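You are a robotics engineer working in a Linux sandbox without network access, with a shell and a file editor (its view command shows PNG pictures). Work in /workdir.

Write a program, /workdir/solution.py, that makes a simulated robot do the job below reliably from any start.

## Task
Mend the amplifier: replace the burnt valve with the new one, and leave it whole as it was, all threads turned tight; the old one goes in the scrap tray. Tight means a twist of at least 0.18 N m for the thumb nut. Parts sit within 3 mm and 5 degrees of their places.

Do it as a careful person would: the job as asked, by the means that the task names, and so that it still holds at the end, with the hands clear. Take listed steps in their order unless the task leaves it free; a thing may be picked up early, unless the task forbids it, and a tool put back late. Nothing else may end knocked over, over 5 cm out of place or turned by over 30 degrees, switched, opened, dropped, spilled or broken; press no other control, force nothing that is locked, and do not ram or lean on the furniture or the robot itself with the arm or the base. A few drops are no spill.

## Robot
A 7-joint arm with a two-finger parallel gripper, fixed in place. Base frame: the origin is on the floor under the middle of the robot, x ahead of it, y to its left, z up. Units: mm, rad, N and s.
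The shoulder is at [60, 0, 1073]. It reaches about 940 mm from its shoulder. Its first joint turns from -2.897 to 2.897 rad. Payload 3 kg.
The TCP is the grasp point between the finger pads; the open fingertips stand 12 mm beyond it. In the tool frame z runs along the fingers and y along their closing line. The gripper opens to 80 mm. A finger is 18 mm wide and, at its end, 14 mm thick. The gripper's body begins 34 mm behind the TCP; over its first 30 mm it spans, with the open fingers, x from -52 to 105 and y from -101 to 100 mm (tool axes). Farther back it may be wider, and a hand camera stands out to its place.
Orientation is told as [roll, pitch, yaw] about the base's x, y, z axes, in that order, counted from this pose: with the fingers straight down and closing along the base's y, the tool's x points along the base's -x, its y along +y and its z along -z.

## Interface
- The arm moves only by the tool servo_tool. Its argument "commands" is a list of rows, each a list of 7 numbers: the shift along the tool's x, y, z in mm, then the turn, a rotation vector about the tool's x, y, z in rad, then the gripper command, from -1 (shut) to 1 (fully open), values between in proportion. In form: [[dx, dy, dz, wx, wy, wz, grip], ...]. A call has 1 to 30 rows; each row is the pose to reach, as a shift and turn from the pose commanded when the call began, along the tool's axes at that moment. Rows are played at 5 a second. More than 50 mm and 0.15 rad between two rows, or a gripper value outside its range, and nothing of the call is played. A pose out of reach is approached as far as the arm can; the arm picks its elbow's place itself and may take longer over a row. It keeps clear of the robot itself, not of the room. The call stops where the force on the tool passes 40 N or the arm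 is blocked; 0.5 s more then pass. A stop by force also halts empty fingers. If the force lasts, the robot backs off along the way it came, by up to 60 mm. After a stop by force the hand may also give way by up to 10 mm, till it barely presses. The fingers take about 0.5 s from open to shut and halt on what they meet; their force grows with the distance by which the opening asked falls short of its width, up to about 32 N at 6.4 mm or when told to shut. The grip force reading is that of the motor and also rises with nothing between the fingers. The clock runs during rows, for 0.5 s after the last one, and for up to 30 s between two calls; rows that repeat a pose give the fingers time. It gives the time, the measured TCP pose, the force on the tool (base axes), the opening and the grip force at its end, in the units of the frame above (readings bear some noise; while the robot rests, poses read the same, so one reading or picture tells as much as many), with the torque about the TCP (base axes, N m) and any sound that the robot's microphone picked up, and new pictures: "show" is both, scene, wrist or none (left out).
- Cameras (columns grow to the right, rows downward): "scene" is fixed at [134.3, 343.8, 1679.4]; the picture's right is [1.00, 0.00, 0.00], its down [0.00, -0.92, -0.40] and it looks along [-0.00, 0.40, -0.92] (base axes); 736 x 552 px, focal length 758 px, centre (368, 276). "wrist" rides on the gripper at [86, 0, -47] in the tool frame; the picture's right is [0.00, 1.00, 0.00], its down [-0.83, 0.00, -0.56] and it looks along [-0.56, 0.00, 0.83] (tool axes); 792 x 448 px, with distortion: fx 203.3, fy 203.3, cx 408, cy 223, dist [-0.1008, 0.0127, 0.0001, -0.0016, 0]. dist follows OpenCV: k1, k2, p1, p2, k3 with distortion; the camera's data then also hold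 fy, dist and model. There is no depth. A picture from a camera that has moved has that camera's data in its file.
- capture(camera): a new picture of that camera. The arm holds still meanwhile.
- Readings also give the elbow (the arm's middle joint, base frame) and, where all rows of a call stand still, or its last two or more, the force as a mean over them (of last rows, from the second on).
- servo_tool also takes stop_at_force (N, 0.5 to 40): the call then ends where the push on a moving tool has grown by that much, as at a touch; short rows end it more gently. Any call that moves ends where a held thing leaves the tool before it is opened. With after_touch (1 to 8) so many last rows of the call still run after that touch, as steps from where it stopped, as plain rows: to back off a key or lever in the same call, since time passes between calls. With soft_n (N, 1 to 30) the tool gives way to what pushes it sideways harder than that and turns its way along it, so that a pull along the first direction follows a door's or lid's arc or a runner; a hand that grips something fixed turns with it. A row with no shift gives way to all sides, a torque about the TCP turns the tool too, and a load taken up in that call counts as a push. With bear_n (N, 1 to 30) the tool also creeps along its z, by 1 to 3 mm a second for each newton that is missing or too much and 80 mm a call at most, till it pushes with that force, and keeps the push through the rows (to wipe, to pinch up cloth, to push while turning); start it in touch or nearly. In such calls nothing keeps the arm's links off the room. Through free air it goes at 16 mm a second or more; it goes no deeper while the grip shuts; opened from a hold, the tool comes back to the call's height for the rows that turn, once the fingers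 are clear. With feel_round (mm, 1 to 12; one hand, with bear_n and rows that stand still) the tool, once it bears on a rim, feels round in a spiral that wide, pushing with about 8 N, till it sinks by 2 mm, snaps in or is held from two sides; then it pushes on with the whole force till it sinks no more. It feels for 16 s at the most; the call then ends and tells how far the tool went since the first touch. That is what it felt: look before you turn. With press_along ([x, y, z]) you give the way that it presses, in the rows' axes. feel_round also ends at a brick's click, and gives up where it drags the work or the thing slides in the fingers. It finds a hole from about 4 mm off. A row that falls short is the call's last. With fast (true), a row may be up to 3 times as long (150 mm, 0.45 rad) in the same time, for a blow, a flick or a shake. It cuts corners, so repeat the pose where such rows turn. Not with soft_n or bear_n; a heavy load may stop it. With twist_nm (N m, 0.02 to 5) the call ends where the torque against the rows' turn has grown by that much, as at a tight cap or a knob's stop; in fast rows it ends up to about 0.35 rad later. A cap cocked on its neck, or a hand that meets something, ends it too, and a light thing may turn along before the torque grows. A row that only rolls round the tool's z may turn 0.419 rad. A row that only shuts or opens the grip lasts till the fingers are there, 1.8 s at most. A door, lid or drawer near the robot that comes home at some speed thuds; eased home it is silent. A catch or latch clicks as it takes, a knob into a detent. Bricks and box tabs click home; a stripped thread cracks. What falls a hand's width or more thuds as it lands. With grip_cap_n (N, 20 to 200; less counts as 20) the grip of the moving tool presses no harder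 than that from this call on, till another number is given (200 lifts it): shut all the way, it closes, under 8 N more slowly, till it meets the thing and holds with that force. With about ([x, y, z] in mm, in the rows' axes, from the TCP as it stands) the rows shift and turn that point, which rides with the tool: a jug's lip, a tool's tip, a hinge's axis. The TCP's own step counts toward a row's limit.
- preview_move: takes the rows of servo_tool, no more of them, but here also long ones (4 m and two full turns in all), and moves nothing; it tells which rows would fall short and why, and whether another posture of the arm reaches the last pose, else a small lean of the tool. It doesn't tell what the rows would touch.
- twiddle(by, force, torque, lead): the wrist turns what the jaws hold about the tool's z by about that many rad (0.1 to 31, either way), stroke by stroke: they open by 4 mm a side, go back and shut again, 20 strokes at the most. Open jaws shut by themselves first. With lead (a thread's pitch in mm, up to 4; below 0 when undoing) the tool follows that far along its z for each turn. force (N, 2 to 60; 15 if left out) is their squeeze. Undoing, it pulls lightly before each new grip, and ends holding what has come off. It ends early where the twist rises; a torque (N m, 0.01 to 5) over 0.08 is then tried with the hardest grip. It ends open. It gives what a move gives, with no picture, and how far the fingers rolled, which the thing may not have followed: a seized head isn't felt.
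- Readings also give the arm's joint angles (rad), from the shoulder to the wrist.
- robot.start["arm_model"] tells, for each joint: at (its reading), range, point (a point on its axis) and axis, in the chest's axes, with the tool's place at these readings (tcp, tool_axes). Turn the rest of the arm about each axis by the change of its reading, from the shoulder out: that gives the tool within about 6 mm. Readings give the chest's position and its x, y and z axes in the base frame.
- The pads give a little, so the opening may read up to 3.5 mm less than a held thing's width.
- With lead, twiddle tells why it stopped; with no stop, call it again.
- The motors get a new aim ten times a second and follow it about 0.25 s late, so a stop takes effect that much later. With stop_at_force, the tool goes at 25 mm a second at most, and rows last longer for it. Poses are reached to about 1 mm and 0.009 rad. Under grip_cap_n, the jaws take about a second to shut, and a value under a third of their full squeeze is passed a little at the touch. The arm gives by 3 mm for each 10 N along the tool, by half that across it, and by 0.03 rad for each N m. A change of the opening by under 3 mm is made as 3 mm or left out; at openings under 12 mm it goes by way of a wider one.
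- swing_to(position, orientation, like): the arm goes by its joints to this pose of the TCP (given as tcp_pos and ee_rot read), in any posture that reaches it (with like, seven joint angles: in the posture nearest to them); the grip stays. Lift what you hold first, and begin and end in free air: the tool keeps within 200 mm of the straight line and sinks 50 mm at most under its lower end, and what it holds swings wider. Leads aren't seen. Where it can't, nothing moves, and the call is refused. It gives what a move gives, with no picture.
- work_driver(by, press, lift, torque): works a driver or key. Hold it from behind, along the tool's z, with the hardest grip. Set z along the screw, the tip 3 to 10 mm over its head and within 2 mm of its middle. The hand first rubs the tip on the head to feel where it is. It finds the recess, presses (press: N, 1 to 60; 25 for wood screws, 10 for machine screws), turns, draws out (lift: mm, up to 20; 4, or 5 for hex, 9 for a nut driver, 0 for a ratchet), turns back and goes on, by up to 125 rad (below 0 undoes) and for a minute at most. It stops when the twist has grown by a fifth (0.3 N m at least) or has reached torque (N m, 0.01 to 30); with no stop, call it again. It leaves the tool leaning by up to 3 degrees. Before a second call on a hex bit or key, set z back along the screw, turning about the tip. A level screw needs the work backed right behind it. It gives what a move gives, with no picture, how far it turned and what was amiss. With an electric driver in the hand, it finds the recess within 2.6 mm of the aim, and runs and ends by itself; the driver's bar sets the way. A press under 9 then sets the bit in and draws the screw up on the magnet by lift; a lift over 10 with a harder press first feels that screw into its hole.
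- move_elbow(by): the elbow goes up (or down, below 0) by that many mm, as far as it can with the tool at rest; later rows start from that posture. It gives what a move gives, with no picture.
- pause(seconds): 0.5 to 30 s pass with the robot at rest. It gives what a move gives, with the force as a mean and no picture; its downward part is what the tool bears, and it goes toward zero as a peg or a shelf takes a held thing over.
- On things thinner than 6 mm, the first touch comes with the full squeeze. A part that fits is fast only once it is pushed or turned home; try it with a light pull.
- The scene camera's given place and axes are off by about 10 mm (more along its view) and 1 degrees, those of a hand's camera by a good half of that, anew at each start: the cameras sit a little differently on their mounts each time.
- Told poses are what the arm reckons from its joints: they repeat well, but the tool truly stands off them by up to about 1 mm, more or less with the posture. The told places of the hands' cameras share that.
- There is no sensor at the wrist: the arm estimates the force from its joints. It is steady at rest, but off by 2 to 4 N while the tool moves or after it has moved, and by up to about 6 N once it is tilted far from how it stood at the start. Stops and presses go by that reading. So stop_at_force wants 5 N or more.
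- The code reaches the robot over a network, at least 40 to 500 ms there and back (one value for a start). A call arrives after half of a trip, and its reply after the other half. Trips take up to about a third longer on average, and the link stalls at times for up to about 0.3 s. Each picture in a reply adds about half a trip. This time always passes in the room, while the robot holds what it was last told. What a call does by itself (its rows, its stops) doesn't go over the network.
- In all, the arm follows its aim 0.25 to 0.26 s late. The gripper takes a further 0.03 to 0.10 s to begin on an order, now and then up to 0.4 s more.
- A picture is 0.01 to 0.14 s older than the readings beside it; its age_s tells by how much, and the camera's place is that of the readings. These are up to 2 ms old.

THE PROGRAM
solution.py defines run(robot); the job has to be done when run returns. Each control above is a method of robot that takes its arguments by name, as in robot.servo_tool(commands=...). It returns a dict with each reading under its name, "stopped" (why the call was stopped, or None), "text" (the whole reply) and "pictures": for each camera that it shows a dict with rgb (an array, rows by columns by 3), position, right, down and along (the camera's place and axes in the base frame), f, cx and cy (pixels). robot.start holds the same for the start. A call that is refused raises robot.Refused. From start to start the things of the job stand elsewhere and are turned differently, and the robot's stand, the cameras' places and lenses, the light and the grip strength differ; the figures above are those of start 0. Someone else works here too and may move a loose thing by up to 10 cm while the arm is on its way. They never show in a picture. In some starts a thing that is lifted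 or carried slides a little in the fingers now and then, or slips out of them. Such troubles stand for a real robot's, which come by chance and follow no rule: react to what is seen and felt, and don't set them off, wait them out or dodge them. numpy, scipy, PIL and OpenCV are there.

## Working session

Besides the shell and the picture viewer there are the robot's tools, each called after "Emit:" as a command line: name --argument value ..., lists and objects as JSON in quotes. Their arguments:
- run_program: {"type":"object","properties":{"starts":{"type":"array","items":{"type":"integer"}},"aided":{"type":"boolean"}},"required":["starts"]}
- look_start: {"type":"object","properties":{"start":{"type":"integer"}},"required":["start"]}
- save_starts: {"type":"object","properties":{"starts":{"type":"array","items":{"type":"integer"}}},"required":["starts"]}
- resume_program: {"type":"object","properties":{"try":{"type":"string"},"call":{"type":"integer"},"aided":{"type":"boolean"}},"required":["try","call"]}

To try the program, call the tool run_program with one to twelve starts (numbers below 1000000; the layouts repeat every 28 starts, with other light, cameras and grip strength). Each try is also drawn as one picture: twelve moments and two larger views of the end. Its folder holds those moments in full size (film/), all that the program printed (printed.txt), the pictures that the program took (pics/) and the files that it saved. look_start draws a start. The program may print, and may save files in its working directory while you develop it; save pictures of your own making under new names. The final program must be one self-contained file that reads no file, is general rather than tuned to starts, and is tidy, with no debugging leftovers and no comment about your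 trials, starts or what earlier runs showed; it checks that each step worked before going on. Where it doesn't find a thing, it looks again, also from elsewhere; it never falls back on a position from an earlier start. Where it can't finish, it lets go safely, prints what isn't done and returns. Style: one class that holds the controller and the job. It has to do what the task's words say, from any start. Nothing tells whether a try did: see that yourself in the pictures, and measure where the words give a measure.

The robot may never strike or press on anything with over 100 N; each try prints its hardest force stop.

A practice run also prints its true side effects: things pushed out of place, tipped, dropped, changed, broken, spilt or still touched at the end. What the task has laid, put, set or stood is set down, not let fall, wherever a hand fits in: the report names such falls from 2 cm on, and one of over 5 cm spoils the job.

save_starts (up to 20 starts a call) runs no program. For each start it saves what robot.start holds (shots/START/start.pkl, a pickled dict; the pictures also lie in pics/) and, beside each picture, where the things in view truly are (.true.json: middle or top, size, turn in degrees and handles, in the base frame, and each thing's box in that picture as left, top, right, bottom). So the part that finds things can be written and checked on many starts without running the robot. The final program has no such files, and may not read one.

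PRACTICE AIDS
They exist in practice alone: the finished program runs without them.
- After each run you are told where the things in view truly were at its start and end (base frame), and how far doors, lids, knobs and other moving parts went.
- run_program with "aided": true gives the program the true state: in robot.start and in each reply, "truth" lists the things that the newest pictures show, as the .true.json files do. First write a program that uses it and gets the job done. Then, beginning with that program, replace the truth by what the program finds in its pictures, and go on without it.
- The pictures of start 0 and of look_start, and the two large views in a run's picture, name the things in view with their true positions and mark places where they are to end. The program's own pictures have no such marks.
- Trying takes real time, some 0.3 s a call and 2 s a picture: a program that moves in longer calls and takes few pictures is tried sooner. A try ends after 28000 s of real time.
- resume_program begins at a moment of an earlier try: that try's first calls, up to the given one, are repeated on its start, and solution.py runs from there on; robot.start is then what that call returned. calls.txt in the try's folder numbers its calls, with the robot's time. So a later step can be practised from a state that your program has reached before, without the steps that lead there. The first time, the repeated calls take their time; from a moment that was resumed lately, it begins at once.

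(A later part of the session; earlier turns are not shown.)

Emit:
run_program --starts '[1,2,3,5,9,12,13,15,17,19,21,23]' --aided true

```text
start 1: the program ran to its end; ended at 24 s after 18 calls; force stops 0; side effects: none; picture: runs/017_start1/film.png
truly, at the start (base frame, mm): valve cage middle [174.0, 612.0, 844.0], turned -45.0 degrees; rectifier middle [148.0, 638.0, 828.0], turned -45.0 degrees; new valve middle [309.0, 369.0, 755.0], turned 44.0 degrees; thumb nut middle [174.0, 612.0, 898.0], turned -45.0 degrees; burnt valve middle [199.0, 587.0, 833.0], turned -45.0 degrees; scrap top [387.0, 465.0, 744.0], turned -45.0 degrees; valve holder middle [257.0, 359.0, 749.0], turned -64.0 degrees; amplifier chassis middle [198.0, 637.0, 821.0], turned -45.0 degrees
truly, at the end (base frame, mm): valve cage middle [174.0, 612.0, 844.0], turned -45.0 degrees; rectifier middle [148.0, 638.0, 828.0], turned -45.0 degrees; new valve middle [309.0, 369.0, 755.0], turned 44.0 degrees; thumb nut middle [174.0, 612.0, 898.0], turned -45.0 degrees; burnt valve middle [199.0, 587.0, 833.0], turned -45.0 degrees; scrap top [387.0, 465.0, 744.0], turned -45.0 degrees; scrap tray middle [387.0, 465.0, 755.0], turned -45.0 degrees; valve holder middle [257.0, 359.0, 749.0], turned -64.0 degrees; machine head middle [429.0, 178.0, 764.0], turned -53.0 degrees; leaflet middle [456.0, 675.0, 873.0], turned -46.0 degrees; amplifier chassis middle [198.0, 637.0, 821.0], turned -45.0 degrees; machine head middle [480.0, 127.0, 764.0], turned -40.0 degrees; machine head middle [526.0, 81.0, 764.0], turned -49.0 degrees

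start 2: the program ran to its end; ended at 26 s after 18 calls; force stops 0; side effects: none; picture: runs/017_start2/film.png
truly, at the start (base frame, mm): valve cage middle [90.0, 656.0, 844.0], turned 0.0 degrees; rectifier middle [54.0, 656.0, 828.0], turned 0.0 degrees; new valve middle [172.0, 548.0, 755.0], turned 173.0 degrees; thumb nut middle [90.0, 656.0, 898.0], turned 0.0 degrees; burnt valve middle [126.0, 656.0, 833.0], turned 0.0 degrees; scrap top [345.0, 703.0, 744.0], turned 0.0 degrees
truly, at the end (base frame, mm): valve cage middle [90.0, 656.0, 844.0], turned 0.0 degrees; rectifier middle [54.0, 656.0, 828.0], turned 0.0 degrees; new valve middle [172.0, 548.0, 755.0], turned 173.0 degrees; burnt valve middle [126.0, 656.0, 833.0], turned 0.0 degrees; scrap top [345.0, 703.0, 744.0], turned 0.0 degrees; amplifier chassis middle [90.0, 690.0, 821.0], turned 0.0 degrees; valve holder middle [310.0, 558.0, 749.0], turned 0.0 degrees; scrap tray middle [345.0, 703.0, 755.0], turned 0.0 degrees; leaflet middle [198.0, 952.0, 873.0], turned -16.0 degrees; machine head middle [577.0, 529.0, 764.0], turned -8.0 degrees

start 3: the program ran to its end; ended at 28 s after 18 calls; force stops 0; side effects: none; picture: runs/017_start3/film.png
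truly, at the start (base frame, mm): valve cage middle [245.0, 612.0, 844.0], turned -45.0 degrees; rectifier middle [219.0, 638.0, 828.0], turned -45.0 degrees; new valve middle [344.0, 302.0, 755.0], turned 165.0 degrees; thumb nut middle [245.0, 612.0, 898.0], turned -45.0 degrees; burnt valve middle [270.0, 587.0, 833.0], turned -45.0 degrees; scrap top [458.0, 465.0, 744.0], turned -45.0 degrees
truly, at the end (base frame, mm): valve cage middle [245.0, 612.0, 844.0], turned -45.0 degrees; rectifier middle [219.0, 638.0, 828.0], turned -45.0 degrees; new valve middle [344.0, 302.0, 755.0], turned 165.0 degrees; thumb nut middle [245.0, 612.0, 898.0], turned -45.0 degrees; burnt valve middle [270.0, 587.0, 833.0], turned -45.0 degrees; scrap top [458.0, 465.0, 744.0], turned -45.0 degrees; valve holder middle [331.0, 387.0, 749.0], turned -45.0 degrees; scrap tray middle [458.0, 465.0, 755.0], turned -45.0 degrees; machine head middle [499.0, 178.0, 764.0], turned -53.0 degrees; machine head middle [551.0, 127.0, 764.0], turned -40.0 degrees; amplifier chassis middle [269.0, 637.0, 821.0], turned -45.0 degrees; machine head middle [597.0, 81.0, 764.0], turned -49.0 degrees; machine head middle [648.0, 30.0, 764.0], turned -36.0 degrees

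start 5: the program ran to its end; ended at 22 s after 18 calls; force stops 0; side effects: none; picture: runs/017_start5/film.png
truly, at the start (base frame, mm): valve cage middle [456.0, 510.0, 844.0], turned -90.0 degrees; rectifier middle [456.0, 546.0, 828.0], turned -90.0 degrees; new valve middle [339.0, 413.0, 755.0], turned 161.0 degrees; thumb nut middle [456.0, 510.0, 898.0], turned -90.0 degrees; burnt valve middle [456.0, 474.0, 833.0], turned -90.0 degrees; scrap top [503.0, 255.0, 744.0], turned -90.0 degrees; machine head middle [329.0, 23.0, 764.0], turned -98.0 degrees; machine head middle [329.0, -50.0, 764.0], turned -85.0 degrees; scrap tray middle [503.0, 255.0, 755.0], turned -90.0 degrees; machine head middle [329.0, -115.0, 764.0], turned -94.0 degrees; valve holder middle [358.0, 290.0, 749.0], turned -90.0 degrees
truly, at the end (base frame, mm): valve cage middle [456.0, 510.0, 844.0], turned -90.0 degrees; rectifier middle [456.0, 546.0, 828.0], turned -90.0 degrees; new valve middle [339.0, 413.0, 755.0], turned 161.0 degrees; thumb nut middle [456.0, 510.0, 898.0], turned -90.0 degrees; burnt valve middle [456.0, 474.0, 833.0], turned -90.0 degrees; scrap top [503.0, 255.0, 744.0], turned -90.0 degrees; amplifier chassis middle [491.0, 510.0, 821.0], turned -90.0 degrees; valve holder middle [358.0, 290.0, 749.0], turned -90.0 degrees; scrap tray middle [503.0, 255.0, 755.0], turned -90.0 degrees; leaflet middle [787.0, 319.0, 873.0], turned -84.0 degrees; machine head middle [329.0, 23.0, 764.0], turned -98.0 degrees

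start 9: the program ran to its end; ended at 21 s after 18 calls; force stops 0; side effects: none; picture: runs/017_start9/film.png
truly, at the start (base frame, mm): valve cage middle [542.0, -103.0, 844.0], turned -135.0 degrees; rectifier middle [567.0, -78.0, 828.0], turned -135.0 degrees; new valve middle [338.0, -167.0, 755.0], turned 155.0 degrees; thumb nut middle [542.0, -103.0, 898.0], turned -135.0 degrees; burnt valve middle [516.0, -129.0, 833.0], turned -135.0 degrees; scrap top [395.0, -317.0, 744.0], turned -135.0 degrees; amplifier chassis middle [566.0, -128.0, 821.0], turned -135.0 degrees
truly, at the end (base frame, mm): valve cage middle [542.0, -103.0, 844.0], turned -135.0 degrees; rectifier middle [567.0, -78.0, 828.0], turned -135.0 degrees; new valve middle [338.0, -167.0, 755.0], turned 155.0 degrees; thumb nut middle [542.0, -103.0, 898.0], turned -135.0 degrees; burnt valve middle [516.0, -129.0, 833.0], turned -135.0 degrees; scrap top [395.0, -317.0, 744.0], turned -135.0 degrees; valve holder middle [305.0, -125.0, 749.0], turned -135.0 degrees; scrap tray middle [395.0, -317.0, 755.0], turned -135.0 degrees; amplifier chassis middle [566.0, -128.0, 821.0], turned -135.0 degrees; machine head middle [108.0, -358.0, 764.0], turned -143.0 degrees; leaflet middle [697.0, -382.0, 873.0], turned -123.0 degrees; machine head middle [56.0, -409.0, 764.0], turned -130.0 degrees

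start 12: the program ran to its end; ended at 26 s after 18 calls; force stops 0; side effects: none; picture: runs/017_start12/film.png
truly, at the start (base frame, mm): valve cage middle [506.0, -209.0, 844.0], turned -135.0 degrees; rectifier middle [532.0, -184.0, 828.0], turned -135.0 degrees; new valve middle [453.0, -134.0, 755.0], turned -28.0 degrees; thumb nut middle [506.0, -209.0, 898.0], turned -135.0 degrees; burnt valve middle [481.0, -235.0, 833.0], turned -135.0 degrees; scrap top [359.0, -423.0, 744.0], turned -135.0 degrees; valve holder middle [281.0, -296.0, 749.0], turned -135.0 degrees; scrap tray middle [359.0, -423.0, 755.0], turned -135.0 degrees; amplifier chassis middle [531.0, -234.0, 821.0], turned -135.0 degrees
truly, at the end (base frame, mm): valve cage middle [506.0, -209.0, 844.0], turned -135.0 degrees; rectifier middle [532.0, -184.0, 828.0], turned -135.0 degrees; new valve middle [453.0, -134.0, 755.0], turned -28.0 degrees; thumb nut middle [506.0, -209.0, 898.0], turned -135.0 degrees; burnt valve middle [481.0, -235.0, 833.0], turned -135.0 degrees; scrap top [359.0, -423.0, 744.0], turned -135.0 degrees; amplifier chassis middle [531.0, -234.0, 821.0], turned -135.0 degrees; valve holder middle [281.0, -296.0, 749.0], turned -135.0 degrees; scrap tray middle [359.0, -423.0, 755.0], turned -135.0 degrees; leaflet middle [675.0, -487.0, 873.0], turned -145.0 degrees

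start 13: the program ran to its end; ended at 28 s after 18 calls; force stops 0; side effects: none; picture: runs/017_start13/film.png
truly, at the start (base frame, mm): valve cage middle [103.0, 683.0, 844.0], turned -45.0 degrees; rectifier middle [78.0, 709.0, 828.0], turned -45.0 degrees; new valve middle [181.0, 455.0, 755.0], turned 149.0 degrees; thumb nut middle [103.0, 683.0, 898.0], turned -45.0 degrees; burnt valve middle [129.0, 658.0, 833.0], turned -45.0 degrees; scrap top [317.0, 536.0, 744.0], turned -45.0 degrees; valve holder middle [227.0, 424.0, 749.0], turned -32.0 degrees
truly, at the end (base frame, mm): valve cage middle [103.0, 683.0, 844.0], turned -45.0 degrees; rectifier middle [78.0, 709.0, 828.0], turned -45.0 degrees; new valve middle [181.0, 455.0, 755.0], turned 149.0 degrees; thumb nut middle [103.0, 683.0, 898.0], turned -45.0 degrees; burnt valve middle [129.0, 658.0, 833.0], turned -45.0 degrees; scrap top [317.0, 536.0, 744.0], turned -45.0 degrees; valve holder middle [227.0, 424.0, 749.0], turned -32.0 degrees; scrap tray middle [317.0, 536.0, 755.0], turned -45.0 degrees; amplifier chassis middle [128.0, 707.0, 821.0], turned -45.0 degrees; machine head middle [358.0, 249.0, 764.0], turned -53.0 degrees; machine head middle [409.0, 197.0, 764.0], turned -40.0 degrees; leaflet middle [461.0, 817.0, 873.0], turned -53.0 degrees; machine head middle [455.0, 152.0, 764.0], turned -49.0 degrees

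start 15: the program ran to its end; ended at 26 s after 18 calls; force stops 0; side effects: none; picture: runs/017_start15/film.png
truly, at the start (base frame, mm): valve cage middle [139.0, 577.0, 844.0], turned -45.0 degrees; rectifier middle [113.0, 602.0, 828.0], turned -45.0 degrees; new valve middle [34.0, 539.0, 755.0], turned -118.0 degrees; thumb nut middle [139.0, 577.0, 898.0], turned -45.0 degrees; burnt valve middle [164.0, 552.0, 833.0], turned -45.0 degrees; scrap top [352.0, 430.0, 744.0], turned -45.0 degrees; amplifier chassis middle [163.0, 601.0, 821.0], turned -45.0 degrees; valve holder middle [225.0, 352.0, 749.0], turned -45.0 degrees
truly, at the end (base frame, mm): valve cage middle [139.0, 577.0, 844.0], turned -45.0 degrees; rectifier middle [113.0, 602.0, 828.0], turned -45.0 degrees; new valve middle [34.0, 539.0, 755.0], turned -118.0 degrees; thumb nut middle [139.0, 577.0, 898.0], turned -45.0 degrees; burnt valve middle [164.0, 552.0, 833.0], turned -45.0 degrees; scrap top [352.0, 430.0, 744.0], turned -45.0 degrees; amplifier chassis middle [163.0, 601.0, 821.0], turned -45.0 degrees; valve holder middle [225.0, 352.0, 749.0], turned -45.0 degrees; scrap tray middle [352.0, 430.0, 755.0], turned -45.0 degrees; leaflet middle [414.0, 679.0, 873.0], turned -44.0 degrees

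start 17: the program ran to its end; ended at 25 s after 18 calls; force stops 0; side effects: none; picture: runs/017_start17/film.png
truly, at the start (base frame, mm): valve cage middle [310.0, -556.0, 844.0], turned 180.0 degrees; rectifier middle [346.0, -556.0, 828.0], turned -180.0 degrees; new valve middle [89.0, -559.0, 755.0], turned 133.0 degrees; thumb nut middle [310.0, -556.0, 898.0], turned -180.0 degrees; burnt valve middle [274.0, -556.0, 833.0], turned -180.0 degrees; scrap top [232.0, -432.0, 744.0], turned -2.0 degrees; scrap tray middle [232.0, -432.0, 755.0], turned -2.0 degrees; amplifier chassis middle [310.0, -591.0, 821.0], turned -180.0 degrees; valve holder middle [90.0, -458.0, 749.0], turned 180.0 degrees
truly, at the end (base frame, mm): valve cage middle [310.0, -556.0, 844.0], turned 180.0 degrees; rectifier middle [346.0, -556.0, 828.0], turned -180.0 degrees; new valve middle [89.0, -559.0, 755.0], turned 133.0 degrees; thumb nut middle [310.0, -556.0, 898.0], turned -180.0 degrees; burnt valve middle [274.0, -556.0, 833.0], turned -180.0 degrees; scrap top [232.0, -432.0, 744.0], turned -2.0 degrees; valve holder middle [90.0, -458.0, 749.0], turned 180.0 degrees; amplifier chassis middle [310.0, -591.0, 821.0], turned -180.0 degrees; leaflet middle [184.0, -877.0, 873.0], turned 173.0 degrees; scrap tray middle [232.0, -432.0, 755.0], turned -2.0 degrees; machine head middle [-177.0, -429.0, 764.0], turned 172.0 degrees; machine head middle [-250.0, -429.0, 764.0], turned -175.0 degrees

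start 19: the program ran to its end; ended at 25 s after 18 calls; force stops 0; side effects: none; picture: runs/017_start19/film.png
truly, at the start (base frame, mm): valve cage middle [139.0, 648.0, 844.0], turned -45.0 degrees; rectifier middle [113.0, 673.0, 828.0], turned -45.0 degrees; new valve middle [302.0, 329.0, 755.0], turned 164.0 degrees; thumb nut middle [139.0, 648.0, 898.0], turned -45.0 degrees; burnt valve middle [164.0, 622.0, 833.0], turned -45.0 degrees; scrap top [352.0, 501.0, 744.0], turned -45.0 degrees; machine head middle [393.0, 214.0, 764.0], turned -53.0 degrees; machine head middle [445.0, 162.0, 764.0], turned -40.0 degrees; valve holder middle [269.0, 372.0, 749.0], turned -19.0 degrees; machine head middle [490.0, 116.0, 764.0], turned -49.0 degrees; scrap tray middle [352.0, 501.0, 755.0], turned -45.0 degrees; machine head middle [542.0, 65.0, 764.0], turned -36.0 degrees
truly, at the end (base frame, mm): valve cage middle [139.0, 648.0, 844.0], turned -45.0 degrees; rectifier middle [113.0, 673.0, 828.0], turned -45.0 degrees; new valve middle [302.0, 329.0, 755.0], turned 164.0 degrees; thumb nut middle [139.0, 648.0, 898.0], turned -45.0 degrees; burnt valve middle [164.0, 622.0, 833.0], turned -45.0 degrees; scrap top [352.0, 501.0, 744.0], turned -45.0 degrees; valve holder middle [269.0, 372.0, 749.0], turned -19.0 degrees; scrap tray middle [352.0, 501.0, 755.0], turned -45.0 degrees; machine head middle [393.0, 214.0, 764.0], turned -53.0 degrees; machine head middle [445.0, 162.0, 764.0], turned -40.0 degrees; machine head middle [490.0, 116.0, 764.0], turned -49.0 degrees; amplifier chassis middle [163.0, 672.0, 821.0], turned -45.0 degrees; machine head middle [542.0, 65.0, 764.0], turned -36.0 degrees

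start 21: the program ran to its end; ended at 22 s after 18 calls; force stops 0; side effects: none; picture: runs/017_start21/film.png
truly, at the start (base frame, mm): valve cage middle [315.0, 683.0, 844.0], turned -45.0 degrees; rectifier middle [290.0, 709.0, 828.0], turned -45.0 degrees; new valve middle [418.0, 333.0, 755.0], turned -128.0 degrees; thumb nut middle [315.0, 683.0, 898.0], turned -45.0 degrees; burnt valve middle [341.0, 658.0, 833.0], turned -45.0 degrees; scrap top [529.0, 536.0, 744.0], turned -45.0 degrees
truly, at the end (base frame, mm): valve cage middle [315.0, 683.0, 844.0], turned -45.0 degrees; rectifier middle [290.0, 709.0, 828.0], turned -45.0 degrees; new valve middle [418.0, 333.0, 755.0], turned -128.0 degrees; thumb nut middle [315.0, 683.0, 898.0], turned -45.0 degrees; burnt valve middle [341.0, 658.0, 833.0], turned -45.0 degrees; scrap top [529.0, 536.0, 744.0], turned -45.0 degrees; valve holder middle [411.0, 419.0, 749.0], turned -33.0 degrees; machine head middle [570.0, 249.0, 764.0], turned -53.0 degrees; scrap tray middle [529.0, 536.0, 755.0], turned -45.0 degrees; machine head middle [621.0, 197.0, 764.0], turned -40.0 degrees; machine head middle [667.0, 152.0, 764.0], turned -49.0 degrees; amplifier chassis middle [340.0, 707.0, 821.0], turned -45.0 degrees; machine head middle [719.0, 100.0, 764.0], turned -36.0 degrees; leaflet middle [635.0, 767.0, 873.0], turned -33.0 degrees

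start 23: the program ran to its end; ended at 24 s after 18 calls; force stops 0; side effects: none; picture: runs/017_start23/film.png
truly, at the start (base frame, mm): valve cage middle [556.0, 410.0, 844.0], turned -90.0 degrees; rectifier middle [556.0, 446.0, 828.0], turned -90.0 degrees; new valve middle [580.0, 108.0, 755.0], turned 158.0 degrees; thumb nut middle [556.0, 410.0, 898.0], turned -90.0 degrees; burnt valve middle [556.0, 374.0, 833.0], turned -90.0 degrees; scrap top [675.0, 90.0, 744.0], turned -95.0 degrees; machine head middle [429.0, -77.0, 764.0], turned -98.0 degrees; machine head middle [429.0, -150.0, 764.0], turned -85.0 degrees; machine head middle [429.0, -215.0, 764.0], turned -94.0 degrees
truly, at the end (base frame, mm): valve cage middle [556.0, 410.0, 844.0], turned -90.0 degrees; rectifier middle [556.0, 446.0, 828.0], turned -90.0 degrees; new valve middle [580.0, 108.0, 755.0], turned 158.0 degrees; thumb nut middle [556.0, 410.0, 898.0], turned -90.0 degrees; burnt valve middle [556.0, 374.0, 833.0], turned -90.0 degrees; scrap top [675.0, 90.0, 744.0], turned -95.0 degrees; scrap tray middle [675.0, 90.0, 755.0], turned -95.0 degrees; valve holder middle [533.0, 137.0, 749.0], turned -95.0 degrees; machine head middle [429.0, -77.0, 764.0], turned -98.0 degrees; leaflet middle [907.0, 261.0, 873.0], turned -95.0 degrees; amplifier chassis middle [591.0, 410.0, 821.0], turned -90.0 degrees; machine head middle [429.0, -150.0, 764.0], turned -85.0 degrees; machine head middle [429.0, -215.0, 764.0], turned -94.0 degrees
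```

```bash
cd /workdir && ls && ls dev runs && cat dev/base.py dev/cam.py
```

```text
dev
pics
runs
shots
solution.py
start0
v
dev:
ba.py
base.py
c1.py
cam.py
d0.npy
e1.py
e10.py
e11.py
e2.py
e3.py
e4.py
e5.py
e6.py
e7.py
e8.py
e9.py
ikstudy.py
mont.py

runs:
003_start0
004_start0
005_start0
006_start0
007_start0
008_start0
009_start0
010_start0
011_start0
012_start0
013_start0
014_start0
015_start0
016_start0
017_start1
017_start12
017_start13
017_start15
017_start17
017_start19
017_start2
017_start21
017_start23
017_start3
017_start5
017_start9
import pickle, math
import numpy as np, cv2
from scipy.spatial.transform import Rotation as Rot
R0 = np.diag([-1., 1., -1.])
def rz(a): return Rot.from_rotvec([0, 0, a]).as_matrix()
def rv(v): return Rot.from_rotvec(v).as_matrix()
def down(yaw, tilt=0.): return rz(yaw) @ rv([0, tilt, 0]) @ R0
class B:
    def __init__(s, robot):
        s.robot = robot; s.r = robot.start; s.grip = 1. if s.r['grip_width'] > 70 else -1.; s.log = []
        s.truth = {}
        s.note(robot.start)
    def note(s, r):
        if 'tcp_pos' in r: s.r = r
        for t in r.get('truth', []) or []: s.truth[t['name']] = t
        return r
    @property
    def p(s): return np.array(s.r['tcp_pos'], float)
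    @property
    def R(s): return Rot.from_euler('xyz', s.r['ee_rot']).as_matrix() @ R0
    def say(s, tag=''): print('##', tag, s.r['text'].replace('\n', ' | ').split('| elbow')[0], '| stopped:', s.r['stopped'])
    def full(s, tag=''): print('##', tag, s.r['text'].replace('\n', ' | '))
    def go(s, p=None, R=None, step=45., hold=0, **kw):
        p = s.p if p is None else np.array(p, float); R = s.R if R is None else R
        d = s.R.T @ (p - s.p); w = Rot.from_matrix(s.R.T @ R).as_rotvec()
        n = max(1, math.ceil(max(np.linalg.norm(d) / step, np.linalg.norm(w) / .14)))
        if n > 30 - hold:
            s.go(s.p + (p - s.p) / 2, s.R @ rv(w / 2), step); return s.go(p, R, step, hold, **kw)
        rows = [[*(d * k / n), *(w * k / n), s.grip] for k in range(1, n + 1)]
        rows += [rows[-1]] * hold
        return s.note(s.robot.servo_tool(commands=[[float(v) for v in r] for r in rows], **kw))
    def rel(s, d, w=(0, 0, 0), n=1, **kw):
        rows = [[*(np.array(d) * k / n), *(np.array(w) * k / n), s.grip] for k in range(1, n + 1)]
        return s.note(s.robot.servo_tool(commands=[[float(v) for v in r] for r in rows], **kw))
    def jaws(s, width, **kw):
        s.grip = float(np.clip(width / 40 - 1, -1, 1))
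        return s.note(s.robot.servo_tool(commands=[[0, 0, 0, 0, 0, 0, s.grip]] * 2, **kw))
    def snap(s, tag, cam='wrist'):
        r = s.note(s.robot.capture(camera=cam))
        s.log.append((tag, cam, r['pictures'][cam], {k: v for k, v in s.r.items() if k != 'pictures'}, r.get('truth'))); pickle.dump(s.log, open('log.pkl', 'wb'))
        return r

    M = {'at': [1.10863, -0.18553, 0.00349, 2.24624, 0.00052, 1.08141, 1.11212], 'range': [[-2.86234, 2.86234], [-1.72788, 1.72788], [-2.86234, 2.86234], [0.10472, 3.03687], [-2.86234, 2.86234], [-0.57596, 3.12414], [-3.64774, 2.07694]], 'point': [[60.0, 0.0, 0.0], [60.0, 0.0, 0.0], [34.0, -52.2, 310.6], [69.9, 20.5, 325.8], [237.2, 359.1, 217.9], [237.2, 359.1, 217.9], [276.2, 437.9, 110.8]], 'axis': [[0.0, 0.0, 1.0], [-0.8951, 0.4458, 0.0], [-0.0822, -0.1651, 0.9828], [-0.8966, 0.4428, -0.0006], [0.391, 0.791, -0.4706], [-0.8965, 0.443, -0.0002], [-0.0001, -0.0006, -1.0]], 'slides': [False, False, False, False, False, False, False], 'tcp': [276.2, 437.9, 10.8], 'tool_axes': [[-1.0, 0.0002, 0.0001], [0.0002, 1.0, -0.0006], [-0.0001, -0.0006, -1.0]]}
    def fk(s, q):
        m = s.M; Rm = np.eye(3); t = np.zeros(3); ax = []; pt = []
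        for i in range(7):
            a = np.array(m['axis'][i]); a /= np.linalg.norm(a); c = np.array(m['point'][i]) + [0, 0, 1073]
            ax.append(Rm @ a); pt.append(Rm @ c + t)
            Ri = rv(a * (q[i] - m['at'][i])); t = t + Rm @ (c - Ri @ c); Rm = Rm @ Ri
        return Rm @ (np.array(m['tcp']) + [0, 0, 1073]) + t, Rm @ np.array(m['tool_axes']).T, np.array(ax), np.array(pt)
    def ik(s, p, R, q0=None):
        lim = np.array(s.M['range']); best = None
        az = math.atan2(p[1], p[0] - 60)
        for q7 in ([-2.5, -.8, 1.] if q0 is None else [q0[6]]):
            q = np.array([az, .3, 0, 1.9, 0, .9, q7]) if q0 is None else np.array(q0, float)
            for it in range(80):
                pp, RR, ax, pt = s.fk(q)
                e = np.r_[(p - pp) / 300, Rot.from_matrix(R @ RR.T).as_rotvec()]
                J = np.vstack([np.cross(ax, pp - pt).T / 300, ax.T])
                Ji = J.T @ np.linalg.inv(J @ J.T + 1e-3 * np.eye(6))
                u = (q - lim.mean(1)) / (np.ptp(lim, axis=1) / 2)
                g = -u ** 7; g[2] -= .5 * q[2]
                dq = Ji @ e + (np.eye(7) - Ji @ J) @ g * (.3 if it < 70 else 0)
                q = np.clip(q + dq * min(1, .4 / max(1e-9, abs(dq).max())), lim[:, 0] + .02, lim[:, 1] - .02)
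            c = np.linalg.norm(e) * 100 + (u ** 8).sum()
            if best is None or c < best[0]: best = c, q
        return best[1]
    def swing(s, p, R):
        p = np.array(p, float); q = s.ik(p, R)
        s.note(s.robot.swing_to(position=p.tolist(), orientation=Rot.from_matrix(R @ R0).as_euler('xyz').tolist(), like=q.tolist()))
        print('swing', q.round(2), s.r['joint angles'], s.r['time'], (s.p - p).round(1))
def side(az, elev):
    h=np.array([np.cos(az),np.sin(az),0]); z=-(h*np.cos(elev)+np.array([0,0,np.sin(elev)]))
    x=-h*np.sin(elev)+np.array([0,0,np.cos(elev)]); return np.array([x,np.cross(z,x),z]).T
def short(b, tag, name='new valve'):
    r = b.r; t = b.truth.get(name, {}); print(tag, r['tcp_pos'], 'F', r['force'], 'M', r['moment'], 'w', r['grip_width'], t.get('centre'), t.get('tilt'), t.get('yaw'), r['stopped'], [l for l in r['text'].split('\n') if l.split(':')[0] not in ('time', 'tcp_pos', 'ee_rot', 'force', 'moment', 'grip_width', 'grasp_force', 'joint angles', 'elbow', 'chest position', 'chest axes', 'mean force', 'stopped') and 'joints allow' not in l])
import pickle, glob, numpy as np, cv2
from scipy.spatial.transform import Rotation as Rot
from scipy.optimize import least_squares
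def rv(v): return Rot.from_rotvec(v).as_matrix()
class V:
    def __init__(s, pic, d=np.zeros(6)):
        s.pic = pic; s.rgb = pic['rgb']; s.R0 = Rot.from_matrix(np.array([pic['right'], pic['down'], pic['along']]).T).as_matrix(); s.p0 = np.array(pic['position'])
        s.K = np.array([[pic['f'], 0, pic['cx']], [0, pic.get('fy', pic['f']), pic['cy']], [0, 0, 1.]]); s.dist = np.array(pic.get('dist', np.zeros(5)), float); s.set(d)
    def set(s, d): s.R = s.R0 @ rv(d[:3]); s.p = s.p0 + s.R0 @ d[3:6]
    def proj(s, P):
        c = (np.atleast_2d(P) - s.p) @ s.R; x = c[:, 0] / c[:, 2]; y = c[:, 1] / c[:, 2]; r = x * x + y * y; k1, k2, p1, p2, k3 = s.dist
        f = 1 + r * (k1 + r * (k2 + r * k3))
        return np.c_[(x * f + 2 * p1 * x * y + p2 * (r + 2 * x * x)) * s.K[0, 0] + s.K[0, 2], (y * f + p1 * (r + 2 * y * y) + 2 * p2 * x * y) * s.K[1, 1] + s.K[1, 2]]
    def norm(s, uv):
        n = cv2.undistortPointsIter(np.array(uv, float).reshape(-1, 1, 2), s.K, s.dist, None, None, (3, 60, 1e-9)).reshape(-1, 2); return np.c_[n, np.ones(len(n))]
    def ray(s, uv): return s.norm(uv) @ s.R.T
    def hit(s, uv, z): d = s.ray(uv); return s.p + d * ((z - s.p[2]) / d[:, 2])[:, None]
def load(*runs):
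    out = []
    for r in runs:
        for e in pickle.load(open(glob.glob(f'runs/{r}_*/log.pkl')[0], 'rb')):
            if e[1] == 'wrist': v = V(e[2]); v.tag = f'{r} {e[0]}'; v.r = e[3]; v.truth = e[4]; out.append(v)
    return out
def rect(v, o, ex, ey, xr, yr, sc, grid=10):
    xs = np.arange(xr[0], xr[1], 1 / sc); ys = np.arange(yr[1], yr[0], -1 / sc); X, Y = np.meshgrid(xs, ys)
    P = np.array(o, float) + X.reshape(-1, 1) * np.array(ex, float) + Y.reshape(-1, 1) * np.array(ey, float)
    uv = v.proj(P).astype(np.float32); im = cv2.remap(v.rgb, uv[:, 0].reshape(X.shape), uv[:, 1].reshape(X.shape), cv2.INTER_CUBIC)[..., ::-1]
    im = (255 * (im / 255.) ** .65).astype(np.uint8).copy(); ov = im.copy()
    if grid:
        for x in range(-(-xr[0] // grid) * grid, xr[1], grid):
            u = int(round((x - xr[0]) * sc)); cv2.line(ov, (u, 0), (u, im.shape[0]), (0, 255, 255), 1)
            if x % (2 * grid) == 0: cv2.putText(im, str(x), (u + 1, 10), 0, .38, (0, 0, 255), 1)
        for y in range(-(-yr[0] // grid) * grid, yr[1], grid):
            u = int(round((yr[1] - y) * sc)); cv2.line(ov, (0, u), (im.shape[1], u), (0, 255, 255), 1)
            if y % (2 * grid) == 0: cv2.putText(im, str(y), (0, u - 1), 0, .38, (0, 0, 255), 1)
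        im = cv2.addWeighted(im, .8, ov, .2, 0)
    return im
```

```bash
cd /workdir && cat dev/c1.py dev/mont.py dev/ba.py; cat shots/0/pics/000_scene.true.json | head -150
```

```text
def run(robot):
    b = B(robot)
    c = b.truth['valve cage']; yaw = np.radians(c['yaw']); o = np.array([*c['centre'][:2], 0]); A = rz(yaw)
    b.log.append(('start', 'scene', robot.start['pictures']['scene'], {}, robot.start['truth']))
    def view(tag, cam, y, tilt=0, world=False):
        R = down(np.radians(y) + (0 if world else yaw), np.radians(tilt)); p = (np.array(cam) if world else o + A @ np.array(cam, float)) - R @ np.array([86, 0, -47.])
        q = b.ik(p, R); e = np.linalg.norm(b.fk(q)[0] - p)
        if e > 2: print('skip', tag, e); return
        if b.p[2] < 980: b.go([*b.p[:2], 1000])
        try:
            b.note(robot.swing_to(position=[*p[:2].tolist(), float(max(p[2], 990))], orientation=Rot.from_matrix(R @ R0).as_euler('xyz').tolist(), like=q.tolist()))
        except robot.Refused as x: print(tag, x); return
        if p[2] < 990: b.go(p, R)
        b.snap(tag)
    view('amp1', [0, -130, 1080], 90)
    view('amp2', [-90, -100, 1040], 45)
    view('amp3', [0, -230, 1030], 90, -20)
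    view('amp4', [130, -30, 1040], 170)
    view('amp5', [90, 40, 1060], 215)
    view('bench1', [20, -130, 1040], 90)
    view('bench2', [290, -130, 1040], 90)
    v = np.array(b.truth['new valve']['centre']); d = A @ np.array([0, -30, 0.])
    view('valve', [*(v + d)[:2], 965], np.degrees(yaw) + 90, 0, True)
    b.snap('end', 'scene')
import sys,cv2,numpy as np
# usage: mont.py out cols scale file[:x0,y0,x1,y1] ...
out,cols,sc=sys.argv[1],int(sys.argv[2]),float(sys.argv[3])
ims=[]
for a in sys.argv[4:]:
    f,*c=a.split(':'); im=cv2.imread(f)
    if c:
        x0,y0,x1,y1=map(int,c[0].split(',')); im=im[y0:y1,x0:x1]
    ims.append(cv2.resize(im,None,fx=sc,fy=sc,interpolation=cv2.INTER_CUBIC if sc>1 else cv2.INTER_AREA))
h=max(i.shape[0] for i in ims); w=max(i.shape[1] for i in ims)
rows=-(-len(ims)//cols); m=np.zeros((rows*h,cols*w,3),np.uint8)
for k,im in enumerate(ims): m[k//cols*h:k//cols*h+im.shape[0],k%cols*w:k%cols*w+im.shape[1]]=im
cv2.imwrite(out,m)
import sys; sys.path.insert(0,'dev')
from cam import *
vs=load('004','007','008','009')
for k,v in enumerate(vs): print(k,v.tag,end='; ')
sift=cv2.SIFT_create(contrastThreshold=.02,enable_precise_upscale=True)
F=[]
for v in vs:
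    g=cv2.cvtColor(v.rgb,cv2.COLOR_RGB2GRAY); kp,d=sift.detectAndCompute(g,None); F.append((v.norm([k.pt for k in kp]),d))
M=[]
for i in range(len(vs)):
  for j in range(i):
    if np.linalg.norm(vs[i].p-vs[j].p)<30: continue
    m=[a for a,b in cv2.BFMatcher().knnMatch(F[i][1],F[j][1],2) if a.distance<.7*b.distance]
    if len(m)>10: M.append((i,j,F[i][0][[a.queryIdx for a in m]],F[j][0][[a.trainIdx for a in m]]))
def res(d):
    for v in vs: v.set(d)
    o=[]
    for i,j,a,b in M:
        A=a@vs[i].R.T; B=b@vs[j].R.T; A/=np.linalg.norm(A,axis=1)[:,None]; B/=np.linalg.norm(B,axis=1)[:,None]; t=vs[j].p-vs[i].p
        o.append(203*(np.cross(A,B)@t)/np.sqrt((np.cross(A,t)**2).sum(1)+(np.cross(B,t)**2).sum(1)))
    return np.concatenate(o)
d=np.zeros(6)
for f in (3,1,.4):
    d=least_squares(res,d,loss='cauchy',f_scale=f,x_scale=[.01]*3+[3]*3).x; r=res(d); print(f,len(r),np.median(abs(r)),np.degrees(d[:3]),d[3:])
np.save('dev/d0.npy',d)
{"time_s": 0.0, "things": [{"name": "valve cage", "centre": [40.0, 706.0, 844.0], "size": [120.0, 54.0, 92.0], "yaw": 0.0, "tilt": 0, "foot_top_z": [798.0, 890.0], "box": [236, 239, 345, 311]}, {"name": "rectifier", "centre": [4.0, 706.0, 828.0], "size": [32.0, 32.0, 81.0], "yaw": 0.0, "tilt": 0, "foot_top_z": [787.0, 868.0], "box": [250, 260, 280, 302]}, {"name": "new valve", "centre": [122.0, 600.0, 755.0], "size": [32.0, 32.0, 91.0], "yaw": -27.0, "tilt": 92, "foot_top_z": [733.0, 778.0], "box": [339, 347, 383, 418]}, {"name": "thumb nut", "centre": [40.0, 706.0, 898.0], "size": [25.0, 25.0, 16.0], "yaw": 0.0, "tilt": 0, "foot_top_z": [890.0, 906.0], "box": [277, 244, 301, 268]}, {"name": "burnt valve", "centre": [76.0, 706.0, 833.0], "size": [32.0, 32.0, 91.0], "yaw": 0.0, "tilt": 0, "foot_top_z": [787.0, 878.0], "box": [313, 257, 338,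 302]}, {"name": "scrap", "top": [295.0, 753.0, 744.0], "size": [144.0, 104.0], "yaw": 0.0}, {"name": "valve holder", "centre": [260.0, 608.0, 749.0], "size": [60.0, 60.0, 18.0], "yaw": 0.0, "tilt": 0, "foot_top_z": [740.0, 758.0], "box": [446, 354, 497, 404]}, {"name": "machine head", "centre": [527.0, 579.0, 764.0], "size": [30.0, 66.0, 48.0], "yaw": -8.0, "tilt": 0, "foot_top_z": [740.0, 788.0]}]}
```

```bash
cd /workdir && ls runs/017_start1 runs/017_start1/pics && python dev/mont.py v/a.png 2 1 runs/017_start1/pics/*wrist.png
```

```text
runs/017_start1:
calls.txt
film
film.png
log.pkl
pics
printed.txt
solution.py

runs/017_start1/pics:
000_scene.json
000_scene.png
000_wrist.json
000_wrist.png
002_wrist.json
002_wrist.png
004_wrist.json
004_wrist.png
007_wrist.json
007_wrist.png
009_wrist.json
009_wrist.png
012_wrist.json
012_wrist.png
014_wrist.json
014_wrist.png
017_wrist.json
017_wrist.png
020_wrist.json
020_wrist.png
021_scene.json
021_scene.png
```

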